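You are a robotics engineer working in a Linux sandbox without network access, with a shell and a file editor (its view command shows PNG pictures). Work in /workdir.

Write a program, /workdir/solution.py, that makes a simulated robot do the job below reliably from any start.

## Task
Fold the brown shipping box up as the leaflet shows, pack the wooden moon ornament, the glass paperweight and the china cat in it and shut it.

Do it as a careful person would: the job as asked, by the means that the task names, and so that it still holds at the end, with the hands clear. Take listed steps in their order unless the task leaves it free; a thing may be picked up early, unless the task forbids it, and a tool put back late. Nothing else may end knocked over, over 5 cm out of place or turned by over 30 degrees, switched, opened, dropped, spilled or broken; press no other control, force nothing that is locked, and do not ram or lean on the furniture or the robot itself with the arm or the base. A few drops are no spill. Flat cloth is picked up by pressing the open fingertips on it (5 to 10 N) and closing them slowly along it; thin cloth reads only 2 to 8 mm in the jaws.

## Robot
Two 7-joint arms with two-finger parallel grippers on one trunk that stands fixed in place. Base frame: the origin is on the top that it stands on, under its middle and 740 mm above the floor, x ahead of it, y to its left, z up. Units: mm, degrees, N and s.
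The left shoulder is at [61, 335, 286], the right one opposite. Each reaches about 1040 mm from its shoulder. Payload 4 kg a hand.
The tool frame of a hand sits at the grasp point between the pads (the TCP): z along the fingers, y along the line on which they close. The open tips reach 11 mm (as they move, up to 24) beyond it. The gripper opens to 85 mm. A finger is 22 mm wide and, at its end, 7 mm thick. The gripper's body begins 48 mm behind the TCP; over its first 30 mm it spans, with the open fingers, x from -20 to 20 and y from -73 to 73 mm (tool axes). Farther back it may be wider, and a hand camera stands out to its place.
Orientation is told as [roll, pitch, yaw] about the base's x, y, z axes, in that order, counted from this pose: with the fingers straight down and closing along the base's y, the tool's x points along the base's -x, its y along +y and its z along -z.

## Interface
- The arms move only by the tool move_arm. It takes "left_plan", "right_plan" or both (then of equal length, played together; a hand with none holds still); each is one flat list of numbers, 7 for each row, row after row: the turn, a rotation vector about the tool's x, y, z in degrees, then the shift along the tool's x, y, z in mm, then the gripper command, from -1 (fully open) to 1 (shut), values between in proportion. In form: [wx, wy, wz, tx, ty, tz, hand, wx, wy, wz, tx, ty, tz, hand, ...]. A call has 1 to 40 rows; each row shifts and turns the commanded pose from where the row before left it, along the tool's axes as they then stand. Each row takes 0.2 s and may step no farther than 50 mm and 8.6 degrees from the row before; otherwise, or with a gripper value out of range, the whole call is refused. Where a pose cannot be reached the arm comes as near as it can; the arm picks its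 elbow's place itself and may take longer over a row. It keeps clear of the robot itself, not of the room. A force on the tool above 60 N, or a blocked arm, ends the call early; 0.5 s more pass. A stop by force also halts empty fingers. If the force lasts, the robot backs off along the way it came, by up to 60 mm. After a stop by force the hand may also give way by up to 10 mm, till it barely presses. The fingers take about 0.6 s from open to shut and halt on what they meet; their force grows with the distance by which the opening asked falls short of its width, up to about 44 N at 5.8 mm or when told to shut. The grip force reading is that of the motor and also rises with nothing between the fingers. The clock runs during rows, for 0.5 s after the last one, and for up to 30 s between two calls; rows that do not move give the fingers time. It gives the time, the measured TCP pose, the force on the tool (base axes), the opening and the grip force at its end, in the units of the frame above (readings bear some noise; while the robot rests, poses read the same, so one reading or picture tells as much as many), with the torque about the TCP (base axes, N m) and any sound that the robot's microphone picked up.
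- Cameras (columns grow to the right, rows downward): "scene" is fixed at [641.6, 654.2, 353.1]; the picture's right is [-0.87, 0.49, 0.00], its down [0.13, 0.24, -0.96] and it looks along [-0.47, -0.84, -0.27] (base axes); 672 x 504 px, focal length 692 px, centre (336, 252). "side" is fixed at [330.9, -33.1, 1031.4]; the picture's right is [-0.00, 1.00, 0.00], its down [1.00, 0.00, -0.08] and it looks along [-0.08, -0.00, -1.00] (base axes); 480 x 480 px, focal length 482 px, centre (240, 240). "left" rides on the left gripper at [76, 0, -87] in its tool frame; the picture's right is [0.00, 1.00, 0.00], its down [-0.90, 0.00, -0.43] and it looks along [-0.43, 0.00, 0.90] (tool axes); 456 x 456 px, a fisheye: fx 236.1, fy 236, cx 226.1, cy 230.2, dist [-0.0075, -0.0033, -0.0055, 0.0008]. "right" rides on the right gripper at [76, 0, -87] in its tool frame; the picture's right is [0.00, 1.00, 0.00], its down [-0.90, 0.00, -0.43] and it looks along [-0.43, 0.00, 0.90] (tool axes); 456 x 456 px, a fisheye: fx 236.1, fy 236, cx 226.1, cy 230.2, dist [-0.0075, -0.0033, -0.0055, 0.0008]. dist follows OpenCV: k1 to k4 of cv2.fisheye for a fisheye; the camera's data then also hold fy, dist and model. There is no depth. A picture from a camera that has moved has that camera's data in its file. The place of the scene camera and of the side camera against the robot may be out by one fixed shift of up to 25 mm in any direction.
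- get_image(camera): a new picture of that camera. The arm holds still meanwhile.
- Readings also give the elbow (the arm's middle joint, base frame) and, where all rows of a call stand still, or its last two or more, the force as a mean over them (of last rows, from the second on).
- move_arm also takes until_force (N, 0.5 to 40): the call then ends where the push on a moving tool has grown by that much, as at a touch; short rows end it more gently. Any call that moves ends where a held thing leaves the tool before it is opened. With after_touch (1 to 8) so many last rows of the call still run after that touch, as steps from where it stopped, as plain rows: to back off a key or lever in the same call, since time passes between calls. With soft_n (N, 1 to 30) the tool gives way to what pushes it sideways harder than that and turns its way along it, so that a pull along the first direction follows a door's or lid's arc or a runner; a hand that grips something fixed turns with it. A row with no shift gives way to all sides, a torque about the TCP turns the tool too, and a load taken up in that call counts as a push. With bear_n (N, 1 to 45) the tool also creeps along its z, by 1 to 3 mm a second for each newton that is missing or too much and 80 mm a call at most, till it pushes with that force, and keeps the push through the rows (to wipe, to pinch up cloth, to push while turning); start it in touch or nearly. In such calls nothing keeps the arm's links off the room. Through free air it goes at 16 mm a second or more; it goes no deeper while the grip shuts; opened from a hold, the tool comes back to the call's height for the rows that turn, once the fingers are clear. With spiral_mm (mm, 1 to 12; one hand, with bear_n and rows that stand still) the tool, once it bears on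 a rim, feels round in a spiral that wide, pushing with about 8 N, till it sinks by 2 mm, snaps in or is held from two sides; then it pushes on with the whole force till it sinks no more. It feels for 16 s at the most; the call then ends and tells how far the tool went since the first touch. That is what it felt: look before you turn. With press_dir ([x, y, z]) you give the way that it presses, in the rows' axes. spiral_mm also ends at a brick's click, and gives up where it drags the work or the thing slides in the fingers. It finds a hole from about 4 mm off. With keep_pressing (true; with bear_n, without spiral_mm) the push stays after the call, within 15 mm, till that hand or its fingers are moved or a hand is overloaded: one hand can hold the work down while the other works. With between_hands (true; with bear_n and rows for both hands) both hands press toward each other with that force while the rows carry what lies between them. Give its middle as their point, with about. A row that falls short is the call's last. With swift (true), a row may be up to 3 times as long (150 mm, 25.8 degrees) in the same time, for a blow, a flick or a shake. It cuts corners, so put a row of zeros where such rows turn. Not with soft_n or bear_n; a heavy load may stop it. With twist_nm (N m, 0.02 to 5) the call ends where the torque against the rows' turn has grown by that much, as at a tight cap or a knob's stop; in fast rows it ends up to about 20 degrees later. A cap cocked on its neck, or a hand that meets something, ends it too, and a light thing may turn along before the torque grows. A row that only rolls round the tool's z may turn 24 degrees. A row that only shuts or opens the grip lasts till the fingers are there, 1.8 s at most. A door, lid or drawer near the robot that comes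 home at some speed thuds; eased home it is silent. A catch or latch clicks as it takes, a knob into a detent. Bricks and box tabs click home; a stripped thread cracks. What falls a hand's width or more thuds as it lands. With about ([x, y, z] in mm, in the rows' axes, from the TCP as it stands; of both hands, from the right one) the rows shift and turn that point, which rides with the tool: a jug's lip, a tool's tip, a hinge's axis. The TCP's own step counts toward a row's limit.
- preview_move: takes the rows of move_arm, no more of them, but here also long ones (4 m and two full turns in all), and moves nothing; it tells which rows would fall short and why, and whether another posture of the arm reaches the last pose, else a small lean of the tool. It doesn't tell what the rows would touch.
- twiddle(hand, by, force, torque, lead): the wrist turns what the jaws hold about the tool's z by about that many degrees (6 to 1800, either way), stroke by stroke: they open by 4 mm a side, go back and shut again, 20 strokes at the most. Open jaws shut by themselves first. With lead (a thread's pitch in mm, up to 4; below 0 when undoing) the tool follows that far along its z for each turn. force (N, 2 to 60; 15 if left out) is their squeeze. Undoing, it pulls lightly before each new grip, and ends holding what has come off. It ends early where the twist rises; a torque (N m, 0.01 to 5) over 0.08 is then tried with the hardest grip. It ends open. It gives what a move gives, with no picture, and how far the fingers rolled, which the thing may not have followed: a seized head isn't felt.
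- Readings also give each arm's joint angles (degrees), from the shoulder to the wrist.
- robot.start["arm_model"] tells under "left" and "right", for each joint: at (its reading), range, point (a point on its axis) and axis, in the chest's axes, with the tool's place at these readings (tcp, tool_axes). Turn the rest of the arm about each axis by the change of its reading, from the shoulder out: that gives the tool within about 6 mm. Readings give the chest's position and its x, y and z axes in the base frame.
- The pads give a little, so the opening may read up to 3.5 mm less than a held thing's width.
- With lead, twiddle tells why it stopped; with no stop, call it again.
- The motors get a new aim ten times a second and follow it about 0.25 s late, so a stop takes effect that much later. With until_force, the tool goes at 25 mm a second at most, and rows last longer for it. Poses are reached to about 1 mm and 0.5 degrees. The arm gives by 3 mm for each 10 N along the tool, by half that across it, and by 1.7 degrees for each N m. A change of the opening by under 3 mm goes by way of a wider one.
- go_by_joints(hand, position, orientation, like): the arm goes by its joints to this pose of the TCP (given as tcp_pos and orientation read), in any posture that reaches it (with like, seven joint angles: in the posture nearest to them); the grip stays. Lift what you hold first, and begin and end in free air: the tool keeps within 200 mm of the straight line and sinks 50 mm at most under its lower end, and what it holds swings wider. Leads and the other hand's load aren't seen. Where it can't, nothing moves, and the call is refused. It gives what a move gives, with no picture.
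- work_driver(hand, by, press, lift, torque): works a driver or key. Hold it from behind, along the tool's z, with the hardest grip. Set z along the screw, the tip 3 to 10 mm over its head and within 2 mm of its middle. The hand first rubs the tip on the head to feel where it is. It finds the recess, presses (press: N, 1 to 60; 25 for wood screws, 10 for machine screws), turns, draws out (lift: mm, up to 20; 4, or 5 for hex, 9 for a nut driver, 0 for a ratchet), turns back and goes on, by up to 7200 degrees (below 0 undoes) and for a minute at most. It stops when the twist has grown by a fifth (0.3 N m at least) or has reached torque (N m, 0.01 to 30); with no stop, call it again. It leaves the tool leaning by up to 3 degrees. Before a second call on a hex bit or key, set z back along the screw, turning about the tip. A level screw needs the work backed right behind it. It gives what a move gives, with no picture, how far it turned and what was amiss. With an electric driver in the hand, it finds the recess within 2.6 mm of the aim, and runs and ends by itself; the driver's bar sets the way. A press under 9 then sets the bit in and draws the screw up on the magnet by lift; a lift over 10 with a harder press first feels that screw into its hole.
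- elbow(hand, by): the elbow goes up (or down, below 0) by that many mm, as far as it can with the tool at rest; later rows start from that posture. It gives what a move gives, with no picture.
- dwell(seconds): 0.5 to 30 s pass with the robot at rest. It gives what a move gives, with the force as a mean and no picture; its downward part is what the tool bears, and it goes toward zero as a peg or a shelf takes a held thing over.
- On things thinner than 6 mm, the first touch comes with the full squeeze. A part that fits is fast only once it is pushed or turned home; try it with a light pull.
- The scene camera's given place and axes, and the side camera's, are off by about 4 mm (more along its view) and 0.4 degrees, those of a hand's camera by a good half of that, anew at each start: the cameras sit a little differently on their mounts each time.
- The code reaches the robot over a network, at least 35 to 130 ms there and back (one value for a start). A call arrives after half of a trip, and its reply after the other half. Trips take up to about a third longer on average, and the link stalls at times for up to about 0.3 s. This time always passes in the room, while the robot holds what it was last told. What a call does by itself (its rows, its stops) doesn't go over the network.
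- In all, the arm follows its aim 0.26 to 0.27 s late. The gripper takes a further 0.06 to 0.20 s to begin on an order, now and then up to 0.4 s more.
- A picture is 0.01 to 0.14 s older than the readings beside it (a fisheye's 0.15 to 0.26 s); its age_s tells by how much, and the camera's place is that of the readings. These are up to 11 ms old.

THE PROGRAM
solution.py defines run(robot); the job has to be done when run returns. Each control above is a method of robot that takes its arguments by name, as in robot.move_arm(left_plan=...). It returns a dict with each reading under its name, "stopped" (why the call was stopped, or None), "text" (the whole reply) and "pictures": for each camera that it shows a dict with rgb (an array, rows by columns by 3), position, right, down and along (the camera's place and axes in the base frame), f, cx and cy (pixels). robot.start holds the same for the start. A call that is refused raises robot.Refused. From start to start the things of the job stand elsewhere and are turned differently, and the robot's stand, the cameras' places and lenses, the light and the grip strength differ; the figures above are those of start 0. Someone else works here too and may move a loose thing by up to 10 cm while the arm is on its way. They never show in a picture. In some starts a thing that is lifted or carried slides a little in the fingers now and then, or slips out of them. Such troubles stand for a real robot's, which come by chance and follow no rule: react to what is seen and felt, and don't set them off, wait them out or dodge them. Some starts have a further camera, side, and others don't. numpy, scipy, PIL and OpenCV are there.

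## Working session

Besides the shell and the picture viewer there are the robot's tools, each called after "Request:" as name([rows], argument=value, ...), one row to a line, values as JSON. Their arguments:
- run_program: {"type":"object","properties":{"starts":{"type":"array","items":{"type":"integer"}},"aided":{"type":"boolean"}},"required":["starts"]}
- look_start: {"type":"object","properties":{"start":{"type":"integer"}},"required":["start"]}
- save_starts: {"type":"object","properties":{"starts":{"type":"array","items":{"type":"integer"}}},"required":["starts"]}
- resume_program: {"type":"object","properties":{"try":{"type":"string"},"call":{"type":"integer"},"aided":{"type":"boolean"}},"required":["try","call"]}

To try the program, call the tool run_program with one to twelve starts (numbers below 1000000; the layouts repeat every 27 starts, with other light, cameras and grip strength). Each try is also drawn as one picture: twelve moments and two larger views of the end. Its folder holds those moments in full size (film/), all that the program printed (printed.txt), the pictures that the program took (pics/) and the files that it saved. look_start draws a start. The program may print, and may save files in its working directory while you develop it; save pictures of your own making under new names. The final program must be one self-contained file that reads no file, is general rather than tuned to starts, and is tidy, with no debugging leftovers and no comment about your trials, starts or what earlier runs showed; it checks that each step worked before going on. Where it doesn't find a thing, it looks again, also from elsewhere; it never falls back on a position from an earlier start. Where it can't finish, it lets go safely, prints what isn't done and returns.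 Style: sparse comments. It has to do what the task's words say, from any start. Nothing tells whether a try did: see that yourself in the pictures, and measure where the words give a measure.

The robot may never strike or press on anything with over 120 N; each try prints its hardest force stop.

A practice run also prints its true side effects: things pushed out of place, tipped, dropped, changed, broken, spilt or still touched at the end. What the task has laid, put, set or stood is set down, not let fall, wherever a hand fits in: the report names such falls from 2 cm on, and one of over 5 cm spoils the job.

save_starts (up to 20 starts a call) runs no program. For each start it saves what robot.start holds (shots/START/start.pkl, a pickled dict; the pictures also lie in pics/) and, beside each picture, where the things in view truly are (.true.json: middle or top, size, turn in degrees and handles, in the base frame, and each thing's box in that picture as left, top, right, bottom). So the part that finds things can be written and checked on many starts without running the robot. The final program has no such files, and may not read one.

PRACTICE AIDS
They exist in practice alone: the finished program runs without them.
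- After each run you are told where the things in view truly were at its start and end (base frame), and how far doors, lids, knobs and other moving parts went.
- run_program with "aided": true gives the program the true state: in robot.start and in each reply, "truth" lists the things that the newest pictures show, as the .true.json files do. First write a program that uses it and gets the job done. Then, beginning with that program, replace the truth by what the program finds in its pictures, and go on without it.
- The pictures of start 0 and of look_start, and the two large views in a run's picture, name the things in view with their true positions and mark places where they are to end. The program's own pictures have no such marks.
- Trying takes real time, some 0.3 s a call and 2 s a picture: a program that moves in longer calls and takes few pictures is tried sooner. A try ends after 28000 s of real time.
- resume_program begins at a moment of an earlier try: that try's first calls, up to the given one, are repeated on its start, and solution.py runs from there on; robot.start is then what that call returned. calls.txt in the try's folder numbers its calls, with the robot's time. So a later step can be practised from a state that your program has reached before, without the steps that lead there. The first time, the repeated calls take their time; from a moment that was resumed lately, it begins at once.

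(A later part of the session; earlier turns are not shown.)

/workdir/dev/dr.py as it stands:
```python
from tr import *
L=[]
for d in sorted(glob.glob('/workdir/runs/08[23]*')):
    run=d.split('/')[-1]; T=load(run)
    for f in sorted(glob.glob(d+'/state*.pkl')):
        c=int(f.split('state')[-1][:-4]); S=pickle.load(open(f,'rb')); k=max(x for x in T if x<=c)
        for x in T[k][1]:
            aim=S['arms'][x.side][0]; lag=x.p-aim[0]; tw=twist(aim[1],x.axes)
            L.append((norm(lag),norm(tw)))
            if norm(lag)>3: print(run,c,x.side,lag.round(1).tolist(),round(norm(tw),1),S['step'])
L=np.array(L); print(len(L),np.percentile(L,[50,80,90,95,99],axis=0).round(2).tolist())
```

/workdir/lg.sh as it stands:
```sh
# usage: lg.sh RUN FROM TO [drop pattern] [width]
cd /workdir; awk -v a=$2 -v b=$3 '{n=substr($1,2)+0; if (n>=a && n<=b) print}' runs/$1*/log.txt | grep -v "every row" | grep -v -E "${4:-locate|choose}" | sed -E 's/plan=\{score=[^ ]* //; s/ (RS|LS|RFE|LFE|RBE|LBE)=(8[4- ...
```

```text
truly, at the end (base frame, mm): brown shipping box middle [176.0, -169.0, 2.0], turned 135.0 degrees; wooden moon ornament middle [223.0, -195.0, 17.0], turned 136.0 degrees; brown shipping box inside top [175.0, -170.0, 3.0], turned 135.0 degrees; glass paperweight middle [146.0, -120.0, 19.0], turned 162.0 degrees; china cat middle [155.0, -191.0, 17.0], turned -51.0 degrees; brown shipping box wall top middle [228.0, -117.0, 47.0], turned to 84.3 degrees (shut 90.0, open 0.0); brown shipping box left front ear middle [278.0, -167.0, 24.0], turned to 89.6 degrees (shut 90.0, open 0.0); brown shipping box left lid wing middle [242.0, -238.0, 26.0], turned to 87.6 degrees (shut 90.0, open 0.0); brown shipping box left side middle [246.0, -239.0, 24.0], turned to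 89.9 degrees (shut 90.0, open 0.0); brown shipping box lid middle [173.0, -173.0, 43.0], turned to 92.5 degrees (shut 90.0, open 0.0); brown shipping box inner wall middle [225.0, -120.0, 25.0], turned to 94.7 degrees (shut 90.0, open 0.0); brown shipping box front wall middle [230.0, -115.0, 24.0], turned to 89.4 degrees (shut 90.0, open 0.0); brown shipping box lid flap middle [219.0, -125.0, 21.0], turned to 102.1 degrees (shut 90.0, open 0.0); brown shipping box right front ear middle [177.0, -67.0, 24.0], turned to 89.6 degrees (shut 90.0, open 0.0); brown shipping box left back ear middle [177.0, -273.0, 24.0], turned to 90.0 degrees (shut 90.0, open 0.0); brown shipping box back wall middle [122.0, -224.0, 24.0], turned to 90.5 degrees (shut 90.0, open 0.0)
truly, parts that move: brown shipping box right front ear turns from 90 (shut) to 0 (open) degrees: -0 at the start, -64.6 to 151.1 on the way, 89.6 at the end; brown shipping box right side turns from 90 (shut) to 0 (open) degrees: 0 at the start, 0 to 156.4 on the way, 89.9 at the end; brown shipping box wall top turns from 90 (shut) to 0 (open) degrees: -0 at the start, -0.1 to 91.8 on the way, 84.3 at the end; brown shipping box right lid wing turns from 90 (shut) to 0 (open) degrees: 0 at the start, 0 to 104 on the way, 87.6 at the end; brown shipping box lid flap turns from 90 (shut) to 0 (open) degrees: 0 at the start, 0 to 172 on the way, 102.1 at the end; brown shipping box lid turns from 90 (shut) to 0 (open) degrees: 0 at the start, -0.8 to 92.5 on the way, 92.5 at the end; brown shipping box right back ear turns from 90 (shut) to 0 (open) degrees: 0 at the start, -64.6 to 150.9 on the way, 89.3 at the end; brown shipping box inner wall turns from 90 (shut) to 0 (open) degrees: 0 at the start, 0 to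 108.9 on the way, 94.7 at the end
While packing the glass paperweight: it was moved.
The box is folded, packed and shut.

start 175: the program ran to its end; ended at 907 s after 651 calls; force stops 0; side effects: none; picture: runs/084_start175/film.png
truly, at the start (base frame, mm): brown shipping box middle [225.0, -194.0, 2.0], turned -10.0 degrees; wooden moon ornament middle [220.0, 197.0, 14.0], turned -29.0 degrees; brown shipping box inside top [225.0, -193.0, 3.0], turned -10.0 degrees; glass paperweight middle [215.0, 316.0, 16.0], turned 15.0 degrees; china cat middle [309.0, 184.0, 14.0], turned 172.0 degrees; brown shipping box right lid wing middle [368.0, -20.0, 2.0], turned to 0.0 degrees (shut 90.0, open 0.0); brown shipping box right back ear middle [361.0, -117.0, 2.0], turned to 0.0 degrees (shut 90.0, open 0.0); brown shipping box lid middle [257.0, -4.0, 2.0], turned to -0.0 degrees (shut 90.0, open 0.0); brown shipping box back wall middle [241.0, -96.0, 2.0], turned to -0.0 degrees (shut 90.0, open 0.0); brown shipping box right side middle [345.0, -215.0, 2.0], turned to 0.0 degrees (shut 90.0, open 0.0); brown shipping box lid flap middle [272.0, 85.0, 2.0], turned to 0.0 degrees (shut 90.0, open 0.0); small dome middle [265.0, 495.0, 26.0], turned 90.0 degrees; model tree middle [185.0, 420.0, 22.0], turned 90.0 degrees; brown shipping box left lid wing middle [148.0, 18.0, 2.0], turned to 0.0 degrees (shut 90.0, open 0.0); brown shipping box left back ear middle [122.0, -77.0, 2.0], turned to 0.0 degrees (shut 90.0, open 0.0); small dome middle [265.0, 570.0, 26.0], turned 90.0 degrees
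truly, at the end (base frame, mm): brown shipping box middle [282.0, -255.0, 2.0], turned -8.0 degrees; wooden moon ornament middle [223.0, -266.0, 17.0], turned -8.0 degrees; brown shipping box inside top [282.0, -253.0, 3.0], turned -8.0 degrees; glass paperweight middle [337.0, -279.0, 19.0], turned 38.0 degrees; china cat middle [290.0, -221.0, 17.0], turned 157.0 degrees; brown shipping box lid middle [283.0, -249.0, 43.0], turned to 93.4 degrees (shut 90.0, open 0.0); brown shipping box back wall middle [293.0, -179.0, 24.0], turned to 89.4 degrees (shut 90.0, open 0.0); brown shipping box right back ear middle [365.0, -192.0, 24.0], turned to 89.5 degrees (shut 90.0, open 0.0); brown shipping box right lid wing middle [377.0, -264.0, 26.0], turned to 87.7 degrees (shut 90.0, open 0.0); brown shipping box right side middle [380.0, -268.0, 24.0], turned to 90.2 degrees (shut 90.0, open 0.0); brown shipping box left back ear middle [220.0, -172.0, 24.0], turned to 89.5 degrees (shut 90.0, open 0.0); brown shipping box wall top middle [272.0, -328.0, 46.0], turned to 93.2 degrees (shut 90.0, open 0.0); brown shipping box left lid wing middle [188.0, -239.0, 26.0], turned to 87.7 degrees (shut 90.0, open 0.0); brown shipping box lid flap middle [274.0, -316.0, 22.0], turned to 98.7 degrees (shut 90.0, open 0.0); brown shipping box left side middle [184.0, -241.0, 24.0], turned to 90.5 degrees (shut 90.0, open 0.0); brown shipping box inner wall middle [273.0, -324.0, 24.0], turned to 85.9 degrees (shut 90.0, open 0.0)
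truly, parts that move: brown shipping box right lid wing turns from 90 (shut) to 0 (open) degrees: 0 at the start, 0 to 106.5 on the way, 87.7 at the end; brown shipping box right back ear turns from 90 (shut) to 0 (open) degrees: 0 at the start, -56 to 149.3 on the way, 89.5 at the end; brown shipping box lid turns from 90 (shut) to 0 (open) degrees: -0 at the start, -0.8 to 93.4 on the way, 93.4 at the end; brown shipping box back wall turns from 90 (shut) to 0 (open) degrees: -0 at the start, -0.3 to 90.6 on the way, 89.4 at the end; brown shipping box right side turns from 90 (shut) to 0 (open) degrees: 0 at the start, 0 to 153.7 on the way, 90.2 at the end; brown shipping box lid flap turns from 90 (shut) to 0 (open) degrees: 0 at the start, 0 to 171.7 on the way, 98.7 at the end; brown shipping box left lid wing turns from 90 (shut) to 0 (open) degrees: 0 at the start, 0 to 97.9 on the way, 87.7 at the end; brown shipping box left back ear turns from 90 (shut) to 0 (open) degrees: 0 at the start, -57.4 to 156.8 on the way, 89.5 at the end
While packing the glass paperweight: it was moved.
The box is folded, packed and shut.

start 176: the program ran to its end; ended at 879 s after 626 calls; force stops 0; side effects: none; picture: runs/084_start176/film.png
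truly, at the start (base frame, mm): brown shipping box middle [300.0, -214.0, 2.0], turned -3.0 degrees; wooden moon ornament middle [219.0, 183.0, 14.0], turned 17.0 degrees; brown shipping box inside top [300.0, -212.0, 3.0], turned -3.0 degrees; glass paperweight middle [37.0, 155.0, 16.0], turned -104.0 degrees; china cat middle [266.0, 364.0, 14.0], turned 180.0 degrees; brown shipping box right side middle [422.0, -220.0, 2.0], turned to 0.0 degrees (shut 90.0, open 0.0); brown shipping box right back ear middle [427.0, -122.0, 2.0], turned to 0.0 degrees (shut 90.0, open 0.0); brown shipping box right front ear middle [416.0, -322.0, 2.0], turned to -0.0 degrees (shut 90.0, open 0.0); brown shipping box right lid wing middle [422.0, -24.0, 2.0], turned to 0.0 degrees (shut 90.0, open 0.0); brown shipping box lid flap middle [315.0, 68.0, 2.0], turned to 0.0 degrees (shut 90.0, open 0.0); brown shipping box back wall middle [305.0, -115.0, 2.0], turned to -0.0 degrees (shut 90.0, open 0.0); brown shipping box front wall middle [295.0, -313.0, 2.0], turned to -0.0 degrees (shut 90.0, open 0.0); brown shipping box wall top middle [294.0, -339.0, 2.0], turned to -0.0 degrees (shut 90.0, open 0.0); brown shipping box inner wall middle [293.0, -365.0, 2.0], turned to 0.0 degrees (shut 90.0, open 0.0); brown shipping box lid middle [310.0, -21.0, 2.0], turned to 0.0 degrees (shut 90.0, open 0.0); brown shipping box left side middle [179.0, -208.0, 2.0], turned to 0.0 degrees (shut 90.0, open 0.0)
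truly, at the end (base frame, mm): brown shipping box middle [232.0, -81.0, 2.0], turned -80.0 degrees; wooden moon ornament middle [221.0, -37.0, 17.0], turned 10.0 degrees; brown shipping box inside top [234.0, -80.0, 3.0], turned -80.0 degrees; glass paperweight middle [225.0, -138.0, 19.0], turned -19.0 degrees; china cat middle [267.0, -79.0, 17.0], turned -177.0 degrees; brown shipping box right back ear middle [318.0, -140.0, 24.0], turned to 89.6 degrees (shut 90.0, open 0.0); brown shipping box lid middle [237.0, -80.0, 43.0], turned to 93.0 degrees (shut 90.0, open 0.0); brown shipping box right lid wing middle [252.0, -174.0, 26.0], turned to 87.6 degrees (shut 90.0, open 0.0); brown shipping box right side middle [250.0, -178.0, 24.0], turned to 89.5 degrees (shut 90.0, open 0.0); brown shipping box back wall middle [308.0, -67.0, 24.0], turned to 90.0 degrees (shut 90.0, open 0.0); brown shipping box wall top middle [160.0, -93.0, 47.0], turned to 90.4 degrees (shut 90.0, open 0.0); brown shipping box left back ear middle [292.0, 5.0, 24.0], turned to 89.6 degrees (shut 90.0, open 0.0); brown shipping box lid flap middle [172.0, -91.0, 21.0], turned to 101.7 degrees (shut 90.0, open 0.0); brown shipping box inner wall middle [164.0, -93.0, 24.0], turned to 88.7 degrees (shut 90.0, open 0.0); brown shipping box front wall middle [157.0, -94.0, 24.0], turned to 89.3 degrees (shut 90.0, open 0.0); brown shipping box left lid wing middle [219.0, 14.0, 26.0], turned to 87.6 degrees (shut 90.0, open 0.0)
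truly, parts that move: brown shipping box right side turns from 90 (shut) to 0 (open) degrees: 0 at the start, 0 to 152.6 on the way, 89.5 at the end; brown shipping box right back ear turns from 90 (shut) to 0 (open) degrees: 0 at the start, -52.2 to 158.4 on the way, 89.6 at the end; brown shipping box right front ear turns from 90 (shut) to 0 (open) degrees: -0 at the start, -52.3 to 152.8 on the way, 89.6 at the end; brown shipping box right lid wing turns from 90 (shut) to 0 (open) degrees: 0 at the start, 0 to 105.1 on the way, 87.6 at the end; brown shipping box lid flap turns from 90 (shut) to 0 (open) degrees: 0 at the start, 0 to 172 on the way, 101.7 at the end; brown shipping box back wall turns from 90 (shut) to 0 (open) degrees: -0 at the start, -0.7 to 90.6 on the way, 90 at the end; brown shipping box front wall turns from 90 (shut) to 0 (open) degrees: -0 at the start, -0 to 90.7 on the way, 89.3 at the end; brown shipping box wall top turns from 90 (shut) to 0 (open) degrees: -0 at the start, -0.3 to 94 on the way, 90.4 at the end
Looking again, as there is no room for it.
While packing the china cat: stopped in row 11 (right hand): the held thing left the tool; the commanded pose is now the measured one.
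The box is folded, packed and shut.

start 177: the program ran to its end; ended at 1076 s after 734 calls; force stops 0; side effects: none; picture: runs/084_start177/film.png
truly, at the start (base frame, mm): brown shipping box middle [164.0, 118.0, 2.0], turned 173.0 degrees; wooden moon ornament middle [-3.0, -199.0, 14.0], turned -25.0 degrees; brown shipping box inside top [164.0, 116.0, 3.0], turned 173.0 degrees; glass paperweight middle [205.0, -239.0, 16.0], turned 160.0 degrees; china cat middle [153.0, -369.0, 14.0], turned 79.0 degrees; leaflet middle [497.0, 61.0, 133.0], turned -98.0 degrees; leaflet middle [474.0, -660.0, 133.0], turned -90.0 degrees; brown shipping box left back ear middle [273.0, 5.0, 2.0], turned to 0.0 degrees (shut 90.0, open 0.0); brown shipping box left lid wing middle [251.0, -90.0, 2.0], turned to 0.0 degrees (shut 90.0, open 0.0); brown shipping box left side middle [285.0, 103.0, 2.0], turned to 0.0 degrees (shut 90.0, open 0.0); tall tower middle [275.0, -595.0, 39.0], turned -90.0 degrees; brown shipping box back wall middle [152.0, 19.0, 2.0], turned to -0.0 degrees (shut 90.0, open 0.0); brown shipping box lid middle [141.0, -74.0, 2.0], turned to 0.0 degrees (shut 90.0, open 0.0); wide tower middle [195.0, -520.0, 47.0], turned -90.0 degrees; brown shipping box left front ear middle [297.0, 204.0, 2.0], turned to -0.0 degrees (shut 90.0, open 0.0); short tower middle [195.0, -595.0, 28.0], turned -90.0 degrees
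truly, at the end (base frame, mm): brown shipping box middle [263.0, 332.0, 2.0], turned -143.0 degrees; wooden moon ornament middle [299.0, 379.0, 17.0], turned 127.0 degrees; glass paperweight middle [209.0, 310.0, 19.0], turned 158.0 degrees; china cat middle [282.0, 307.0, 17.0], turned 137.0 degrees; leaflet middle [497.0, 61.0, 133.0], turned -98.0 degrees; brown shipping box right back ear middle [248.0, 229.0, 24.0], turned to 90.0 degrees (shut 90.0, open 0.0); brown shipping box back wall middle [309.0, 271.0, 24.0], turned to 90.5 degrees (shut 90.0, open 0.0); brown shipping box lid middle [266.0, 328.0, 46.0], turned to 90.1 degrees (shut 90.0, open 0.0); brown shipping box left back ear middle [366.0, 318.0, 24.0], turned to 90.0 degrees (shut 90.0, open 0.0); brown shipping box right lid wing middle [188.0, 273.0, 29.0], turned to 87.5 degrees (shut 90.0, open 0.0); brown shipping box right side middle [184.0, 272.0, 24.0], turned to 89.1 degrees (shut 90.0, open 0.0); brown shipping box left lid wing middle [341.0, 388.0, 29.0], turned to 87.6 degrees (shut 90.0, open 0.0); brown shipping box wall top middle [219.0, 391.0, 47.0], turned to 89.3 degrees (shut 90.0, open 0.0); brown shipping box left side middle [343.0, 391.0, 24.0], turned to 89.7 degrees (shut 90.0, open 0.0); brown shipping box lid flap middle [225.0, 383.0, 27.0], turned to 98.7 degrees (shut 90.0, open 0.0); brown shipping box inner wall middle [222.0, 388.0, 25.0], turned to 89.8 degrees (shut 90.0, open 0.0)
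truly, parts that move: brown shipping box left back ear turns from 90 (shut) to 0 (open) degrees: 0 at the start, -62.6 to 153.9 on the way, 90 at the end; brown shipping box left lid wing turns from 90 (shut) to 0 (open) degrees: 0 at the start, 0 to 106.1 on the way, 87.6 at the end; brown shipping box left side turns from 90 (shut) to 0 (open) degrees: 0 at the start, 0 to 155.7 on the way, 89.7 at the end; brown shipping box back wall turns from 90 (shut) to 0 (open) degrees: -0 at the start, -0.3 to 90.6 on the way, 90.5 at the end; brown shipping box lid turns from 90 (shut) to 0 (open) degrees: 0 at the start, -0.7 to 90.1 on the way, 90.1 at the end; brown shipping box left front ear turns from 90 (shut) to 0 (open) degrees: -0 at the start, -62.6 to 151.4 on the way, 89.6 at the end; brown shipping box front wall turns from 90 (shut) to 0 (open) degrees: -0 at the start, -0 to 90.7 on the way, 89.3 at the end; brown shipping box wall top turns from 90 (shut) to 0 (open) degrees: -0 at the start, -0.2 to 93.8 on the way, 89.3 at the end
The box is folded, packed and shut.

start 178: the program ran to its end; ended at 936 s after 637 calls; force stops 0; side effects: none; picture: runs/084_start178/film.png
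truly, at the start (base frame, mm): brown shipping box middle [197.0, 134.0, 2.0], turned 154.0 degrees; wooden moon ornament middle [302.0, -107.0, 14.0], turned -56.0 degrees; brown shipping box inside top [196.0, 132.0, 3.0], turned 154.0 degrees; glass paperweight middle [150.0, -320.0, 16.0], turned -74.0 degrees; china cat middle [188.0, -210.0, 14.0], turned -128.0 degrees; leaflet middle [494.0, -15.0, 133.0], turned -87.0 degrees; brown shipping box left side middle [307.0, 81.0, 2.0], turned to 0.0 degrees (shut 90.0, open 0.0); brown shipping box left front ear middle [350.0, 173.0, 2.0], turned to -0.0 degrees (shut 90.0, open 0.0); leaflet middle [474.0, -660.0, 133.0], turned -90.0 degrees; brown shipping box left back ear middle [264.0, -8.0, 2.0], turned to 0.0 degrees (shut 90.0, open 0.0); brown shipping box front wall middle [240.0, 223.0, 2.0], turned to -0.0 degrees (shut 90.0, open 0.0); brown shipping box wall top middle [251.0, 246.0, 2.0], turned to -0.0 degrees (shut 90.0, open 0.0); tall tower middle [275.0, -595.0, 39.0], turned -90.0 degrees; brown shipping box inner wall middle [262.0, 269.0, 2.0], turned to 0.0 degrees (shut 90.0, open 0.0); brown shipping box back wall middle [154.0, 44.0, 2.0], turned to -0.0 degrees (shut 90.0, open 0.0); wide tower middle [195.0, -520.0, 47.0], turned -90.0 degrees
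truly, at the end (base frame, mm): brown shipping box middle [346.0, 433.0, 2.0], turned 54.0 degrees; wooden moon ornament middle [329.0, 381.0, 17.0], turned 143.0 degrees; brown shipping box inside top [344.0, 434.0, 3.0], turned 54.0 degrees; glass paperweight middle [396.0, 470.0, 19.0], turned -50.0 degrees; china cat middle [320.0, 451.0, 17.0], turned -142.0 degrees; leaflet middle [494.0, -15.0, 133.0], turned -87.0 degrees; brown shipping box left front ear middle [363.0, 333.0, 24.0], turned to 89.6 degrees (shut 90.0, open 0.0); brown shipping box left side middle [287.0, 353.0, 24.0], turned to 89.7 degrees (shut 90.0, open 0.0); brown shipping box left lid wing middle [287.0, 358.0, 26.0], turned to 87.6 degrees (shut 90.0, open 0.0); brown shipping box wall top middle [405.0, 389.0, 46.0], turned to 91.9 degrees (shut 90.0, open 0.0); brown shipping box front wall middle [407.0, 387.0, 24.0], turned to 89.4 degrees (shut 90.0, open 0.0); brown shipping box inner wall middle [402.0, 392.0, 24.0], turned to 87.2 degrees (shut 90.0, open 0.0); brown shipping box lid flap middle [397.0, 395.0, 22.0], turned to 96.2 degrees (shut 90.0, open 0.0); brown shipping box lid middle [342.0, 436.0, 43.0], turned to 92.2 degrees (shut 90.0, open 0.0); brown shipping box left back ear middle [243.0, 417.0, 24.0], turned to 89.9 degrees (shut 90.0, open 0.0); brown shipping box right front ear middle [447.0, 446.0, 24.0], turned to 89.6 degrees (shut 90.0, open 0.0)
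truly, parts that move: brown shipping box left side turns from 90 (shut) to 0 (open) degrees: 0 at the start, 0 to 151.8 on the way, 89.7 at the end; brown shipping box left front ear turns from 90 (shut) to 0 (open) degrees: -0 at the start, -49.3 to 152.7 on the way, 89.6 at the end; brown shipping box left back ear turns from 90 (shut) to 0 (open) degrees: 0 at the start, -49.3 to 155.4 on the way, 89.9 at the end; brown shipping box front wall turns from 90 (shut) to 0 (open) degrees: -0 at the start, -0 to 90.7 on the way, 89.4 at the end; brown shipping box wall top turns from 90 (shut) to 0 (open) degrees: -0 at the start, -0.1 to 97.4 on the way, 91.9 at the end; brown shipping box inner wall turns from 90 (shut) to 0 (open) degrees: 0 at the start, 0 to 109.8 on the way, 87.2 at the end; brown shipping box back wall turns from 90 (shut) to 0 (open) degrees: -0 at the start, -0.3 to 90.6 on the way, 47.3 at the end; brown shipping box left lid wing turns from 90 (shut) to 0 (open) degrees: 0 at the start, 0 to 102.8 on the way, 87.6 at the end
While packing the wooden moon ornament: it was moved.
The box is folded, packed and shut.

start 180: the program ran to its end; ended at 1143 s after 845 calls; force stops 0; side effects: none; picture: runs/084_start180/film.png
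truly, at the start (base frame, mm): brown shipping box middle [62.0, -164.0, 2.0], turned 167.0 degrees; wooden moon ornament middle [134.0, -651.0, 14.0], turned 138.0 degrees; brown shipping box inside top [62.0, -166.0, 3.0], turned 167.0 degrees; glass paperweight middle [126.0, -532.0, 16.0], turned 1.0 degrees; china cat middle [44.0, -567.0, 14.0], turned -66.0 degrees; leaflet middle [467.0, -196.0, 133.0], turned -97.0 degrees; model tree middle [115.0, -820.0, 22.0], turned -90.0 degrees; wide tower middle [195.0, -820.0, 47.0], turned -90.0 degrees; small dome middle [35.0, -895.0, 26.0], turned -90.0 degrees; large dome middle [115.0, -895.0, 30.0], turned -90.0 degrees; short tower middle [195.0, -895.0, 28.0], turned -90.0 degrees; brown shipping box lid flap middle [1.0, -440.0, 2.0], turned to 0.0 degrees (shut 90.0, open 0.0); tall tower middle [275.0, -895.0, 39.0], turned -90.0 degrees; small dome middle [35.0, -970.0, 26.0], turned -90.0 degrees; large dome middle [115.0, -970.0, 30.0], turned -90.0 degrees; brown shipping box left front ear middle [203.0, -91.0, 2.0], turned to -0.0 degrees (shut 90.0, open 0.0)
truly, at the end (base frame, mm): brown shipping box middle [327.0, 210.0, 2.0], turned 178.0 degrees; wooden moon ornament middle [383.0, 227.0, 17.0], turned 178.0 degrees; brown shipping box inside top [327.0, 208.0, 3.0], turned 178.0 degrees; glass paperweight middle [269.0, 234.0, 19.0], turned -143.0 degrees; china cat middle [322.0, 184.0, 17.0], turned 171.0 degrees; leaflet middle [467.0, -196.0, 133.0], turned -97.0 degrees; brown shipping box lid middle [327.0, 205.0, 45.0], turned to 91.0 degrees (shut 90.0, open 0.0); brown shipping box wall top middle [330.0, 283.0, 47.0], turned to 85.8 degrees (shut 90.0, open 0.0); brown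 shipping box back wall middle [324.0, 134.0, 24.0], turned to 90.5 degrees (shut 90.0, open 0.0); brown shipping box left back ear middle [398.0, 134.0, 24.0], turned to 90.0 degrees (shut 90.0, open 0.0); brown shipping box right back ear middle [251.0, 140.0, 24.0], turned to 90.0 degrees (shut 90.0, open 0.0); brown shipping box left lid wing middle [422.0, 204.0, 28.0], turned to 87.6 degrees (shut 90.0, open 0.0); brown shipping box right lid wing middle [232.0, 212.0, 28.0], turned to 87.6 degrees (shut 90.0, open 0.0); brown shipping box lid flap middle [330.0, 273.0, 25.0], turned to 98.4 degrees (shut 90.0, open 0.0); brown shipping box left side middle [426.0, 206.0, 24.0], turned to 89.9 degrees (shut 90.0, open 0.0); brown shipping box inner wall middle [330.0, 280.0, 25.0], turned to 93.3 degrees (shut 90.0, open 0.0)
truly, parts that move: brown shipping box lid flap turns from 90 (shut) to 0 (open) degrees: 0 at the start, 0 to 172 on the way, 98.4 at the end; brown shipping box left front ear turns from 90 (shut) to 0 (open) degrees: -0 at the start, -56.3 to 150.3 on the way, 89.6 at the end; brown shipping box left lid wing turns from 90 (shut) to 0 (open) degrees: 0 at the start, 0 to 106.6 on the way, 87.6 at the end; brown shipping box left back ear turns from 90 (shut) to 0 (open) degrees: 0 at the start, -56.2 to 156.2 on the way, 90 at the end; brown shipping box left side turns from 90 (shut) to 0 (open) degrees: 0 at the start, 0 to 153.8 on the way, 89.9 at the end; brown shipping box lid turns from 90 (shut) to 0 (open) degrees: -0 at the start, -1 to 91 on the way, 91 at the end; brown shipping box back wall turns from 90 (shut) to 0 (open) degrees: -0 at the start, -0.7 to 90.5 on the way, 90.5 at the end; brown shipping box front wall turns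 from 90 (shut) to 0 (open) degrees: -0 at the start, -0 to 90.8 on the way, 89.4 at the end
The box is folded, packed and shut.

start 184: the program ran to its end; ended at 964 s after 663 calls; force stops 0; side effects: none; picture: runs/084_start184/film.png
truly, at the start (base frame, mm): brown shipping box middle [187.0, 166.0, 2.0], turned -171.0 degrees; wooden moon ornament middle [91.0, -232.0, 14.0], turned 59.0 degrees; brown shipping box inside top [187.0, 164.0, 3.0], turned -171.0 degrees; glass paperweight middle [254.0, -210.0, 16.0], turned 31.0 degrees; china cat middle [324.0, -307.0, 14.0], turned -137.0 degrees; leaflet middle [502.0, 45.0, 133.0], turned -86.0 degrees; brown shipping box left back ear middle [322.0, 88.0, 2.0], turned to 0.0 degrees (shut 90.0, open 0.0); brown shipping box left side middle [307.0, 185.0, 2.0], turned to 0.0 degrees (shut 90.0, open 0.0); brown shipping box left lid wing middle [328.0, -10.0, 2.0], turned to 0.0 degrees (shut 90.0, open 0.0); brown shipping box left front ear middle [291.0, 286.0, 2.0], turned to -0.0 degrees (shut 90.0, open 0.0); brown shipping box back wall middle [203.0, 68.0, 2.0], turned to -0.0 degrees (shut 90.0, open 0.0); brown shipping box lid middle [217.0, -25.0, 2.0], turned to 0.0 degrees (shut 90.0, open 0.0); leaflet middle [474.0, -660.0, 133.0], turned -90.0 degrees; wide tower middle [195.0, -520.0, 47.0], turned -90.0 degrees; brown shipping box front wall middle [171.0, 264.0, 2.0], turned to -0.0 degrees (shut 90.0, open 0.0); brown shipping box lid flap middle [232.0, -113.0, 2.0], turned to 0.0 degrees (shut 90.0, open 0.0)
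truly, at the end (base frame, mm): brown shipping box middle [224.0, 133.0, 2.0], turned 51.0 degrees; wooden moon ornament middle [205.0, 81.0, 17.0], turned 51.0 degrees; brown shipping box inside top [223.0, 135.0, 3.0], turned 51.0 degrees; glass paperweight middle [273.0, 168.0, 19.0], turned -113.0 degrees; china cat middle [200.0, 158.0, 17.0], turned -139.0 degrees; brown shipping box wall top middle [281.0, 87.0, 47.0], turned to 86.3 degrees (shut 90.0, open 0.0); brown shipping box lid middle [220.0, 136.0, 44.0], turned to 91.5 degrees (shut 90.0, open 0.0); brown shipping box right front ear middle [325.0, 142.0, 24.0], turned to 89.6 degrees (shut 90.0, open 0.0); brown shipping box right lid wing middle [282.0, 209.0, 27.0], turned to 87.6 degrees (shut 90.0, open 0.0); brown shipping box right side middle [287.0, 210.0, 24.0], turned to 89.9 degrees (shut 90.0, open 0.0); leaflet middle [502.0, 45.0, 133.0], turned -86.0 degrees; brown shipping box inner wall middle [278.0, 90.0, 25.0], turned to 92.8 degrees (shut 90.0, open 0.0); brown shipping box lid flap middle [274.0, 93.0, 24.0], turned to 96.9 degrees (shut 90.0, open 0.0); brown shipping box front wall middle [284.0, 85.0, 24.0], turned to 89.4 degrees (shut 90.0, open 0.0); brown shipping box right back ear middle [214.0, 237.0, 24.0], turned to 89.8 degrees (shut 90.0, open 0.0); brown shipping box left front ear middle [237.0, 32.0, 24.0], turned to 89.6 degrees (shut 90.0, open 0.0)
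truly, parts that move: brown shipping box left back ear turns from 90 (shut) to 0 (open) degrees: 0 at the start, -48.4 to 157.6 on the way, 90.1 at the end; brown shipping box left side turns from 90 (shut) to 0 (open) degrees: 0 at the start, 0 to 151.7 on the way, 89.3 at the end; brown shipping box left lid wing turns from 90 (shut) to 0 (open) degrees: 0 at the start, 0 to 97.9 on the way, 87.5 at the end; brown shipping box left front ear turns from 90 (shut) to 0 (open) degrees: -0 at the start, -48.4 to 148.5 on the way, 89.6 at the end; brown shipping box back wall turns from 90 (shut) to 0 (open) degrees: -0 at the start, -0.7 to 90.6 on the way, 90.3 at the end; brown shipping box lid turns from 90 (shut) to 0 (open) degrees: 0 at the start, -0.8 to 91.5 on the way, 91.5 at the end; brown shipping box front wall turns from 90 (shut) to 0 (open) degrees: -0 at the start, -0.1 to 90.8 on the way, 89.4 at the end; brown shipping box lid flap turns from 90 (shut) to 0 (open) degrees: 0 at the start, 0 to 172 on the way, 96.9 at the end
While packing the china cat: it was moved.
The box is folded, packed and shut.
```

```bash
cd /workdir; for s in 171 177 180 178; do grep " shut " runs/084_start$s/log.txt | tail -4 | sed -E 's/ TRUE.*(BW=.*)/ \1/'; echo; done; for r in runs/084*; do grep -h FAILED $r/log.txt | sed -E 's/ (RS|LS|RFE|LFE|RBE|LBE)=(8[4-9]|9[0-3])//g' | cut -c1-200 | sed "s/^/${r: -3} /"; done; grep -c " slide " runs/084*/log.txt | sed 's/runs.084_start//; s/.log.txt//' | tr '\n' ' '; cd dev; sed -i "s#08\[23\]#084#" dr.py; python3 dr.py | tail -3
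```

```text
#656 938s shut at=(-45,60) force=(-0,-1,1) BW=89 LID=86 FL=101 RW=87 LW=88]
#657 940s shut at=(-45,52) force=(-0,-1,1) BW=89 LID=88 FL=101 RW=87 LW=88]
#658 941s shut at=(-45,47) force=(-0,-1,2) BW=89 LID=89 FL=101 RW=87 LW=88]
#659 942s shut at=(-45,43) force=(0,-0,3) BW=89 LID=90 FL=101 RW=87 LW=88]

#721 1058s shut at=(-45,60) force=(0,-0,1) BW=90 LID=84 FL=99 RW=87 LW=88]
#722 1059s shut at=(-45,52) force=(-1,0,1) BW=90 LID=86 FL=99 RW=87 LW=88]
#723 1060s shut at=(-45,47) force=(0,-0,1) BW=90 LID=88 FL=99 RW=87 LW=88]
#724 1062s shut at=(-45,43) force=(1,1,2) BW=91 LID=90 FL=99 RW=87 LW=88]

#829 1122s shut at=(-45,60) force=(-0,-1,2) BW=90 LID=86 FL=98 RW=88 LW=88]
#830 1123s shut at=(-45,52) force=(0,-1,1) BW=90 LID=88 FL=98 RW=88 LW=88]
#831 1125s shut at=(-45,47) force=(1,-1,2) BW=90 LID=89 FL=98 RW=88 LW=88]
#832 1126s shut at=(-45,43) force=(1,0,3) BW=90 LID=91 FL=98 RW=88 LW=88]

#623 915s shut at=(-45,60) force=(0,-0,1) BW=47 LID=87 FL=96 RW=87 LW=88]
#624 916s shut at=(-45,52) force=(0,-1,1) BW=47 LID=89 FL=96 RW=88 LW=88]
#625 918s shut at=(-45,47) force=(-0,-1,2) BW=47 LID=90 FL=96 RW=88 LW=88]
#626 919s shut at=(-45,43) force=(-0,-1,4) BW=47 LID=92 FL=96 RW=88 LW=88]

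163 #499 707s FAILED raising the back [262 -145 -11.3 FW=92 WT=82 IW=91 BW=7 FL=95 RW=50 LW=50] TRUE [263 -144 -11.0 FW=89 WT=85 IW=94 BW=8 LID=-1 FL=96 RW=47 LW=48]
168 #39 54s FAILED setting the wooden moon ornament aside [250 253 183.2] TRUE [250 250 -177.0]
169 #236 302s FAILED folding the right front ear in [40 -64 31.7 RFE=50 LFE=-26 RBE=-27 LBE=-25] TRUE [40 -64 32.0 RFE=53 LFE=-25 RBE=-26 LBE=-25 WT=1 IW=1]
169 #303 378s FAILED folding the right front ear in [17 -132 -0.1 RFE=54 LFE=-27 RBE=-26 LBE=-26] TRUE [18 -131 0.0 RFE=53 LFE=-25 RBE=-26 LBE=-25 WT=1 IW=1]
169 #347 433s FAILED folding the right front ear in [19 -132 0.1 RFE=52 LFE=103 RBE=-26 LBE=-26] TRUE [19 -131 0.0 RFE=53 LFE=98 RBE=-26 LBE=-25 WT=1 IW=1]
169 #870 1136s FAILED packing the glass paperweight [284 230 149.9 RS=94 RFE=98 LFE=104 FW=92 WT=70 IW=92 BW=39 FL=92 RW=51 LW=49] TRUE [282 225 150.0 FW=89 WT=89 IW=90 BW=41 FL=96 RW=48 LW=46]
173 #760 938s FAILED packing the glass paperweight [162 37 -158.8 FW=89 WT=65 IW=94 BW=43 FL=96 RW=45 LW=44] TRUE [162 38 -159.0 FW=89 WT=85 IW=94 BW=42 FL=96 RW=43 LW=44]
175 #510 717s FAILED packing the glass paperweight [279 -251 349.7 LFE=98 RBE=80 FW=92 WT=76 IW=92 BW=41 FL=93 RW=51 LW=46] TRUE [281 -248 -10.0 FW=89 WT=93 IW=86 BW=43 FL=95 RW=49 LW=48]
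175 #603 845s FAILED tucking the wings in [282 -258 353.2 LFE=98 RBE=80 FW=90 WT=75 IW=92 BW=44 LID=25 FL=94 RW=57 LW=52] TRUE [284 -257 -7.0 FW=89 WT=93 IW=86 BW=47 LID=36 FL=95 RW=62 LW=50]
176 #529 746s FAILED packing the china cat [221 -84 639.4 FW=88 WT=76 IW=91 BW=42 FL=102 RW=51 LW=45] TRUE [222 -82 -81.0 FW=89 WT=90 IW=89 BW=42 FL=96 RW=49 LW=45]
177 #252 381s FAILED folding the right front ear in [142 26 82.9 RFE=49 RBE=-27 LBE=-32] TRUE [142 27 83.0 RFE=53 RBE=-27 LBE=-33]
178 #490 726s FAILED packing the wooden moon ornament [351 436 55.3 RBE=97 FW=89 WT=81 IW=91 BW=42 FL=94 RW=47 LW=46] TRUE [349 427 55.0 RBE=96 FW=89 WT=92 IW=87 BW=41 FL=95 RW=48 LW=45]
180 #455 631s FAILED creasing the flap [254 44 169.4 RFE=99 FW=86 WT=79 IW=92 FL=13 RW=38] TRUE [252 44 169.0 FW=89 WT=86 IW=93 FL=16 RW=48]
184 #551 810s FAILED packing the china cat [239 24 8.2 RFE=81 FW=86 WT=85 IW=90 BW=44 FL=96 RW=45 LW=46] TRUE [238 23 8.0 FW=89 WT=88 IW=91 BW=42 FL=96 RW=46 LW=45]
163:5 166:4 168:5 169:11 171:3 173:16 175:4 176:3 177:4 178:3 180:5 184:3 524 [[0.0, 0.0], [0.0, 0.0], [0.0, 0.0], [0.0, 0.0], [0.0, 0.0]]
```

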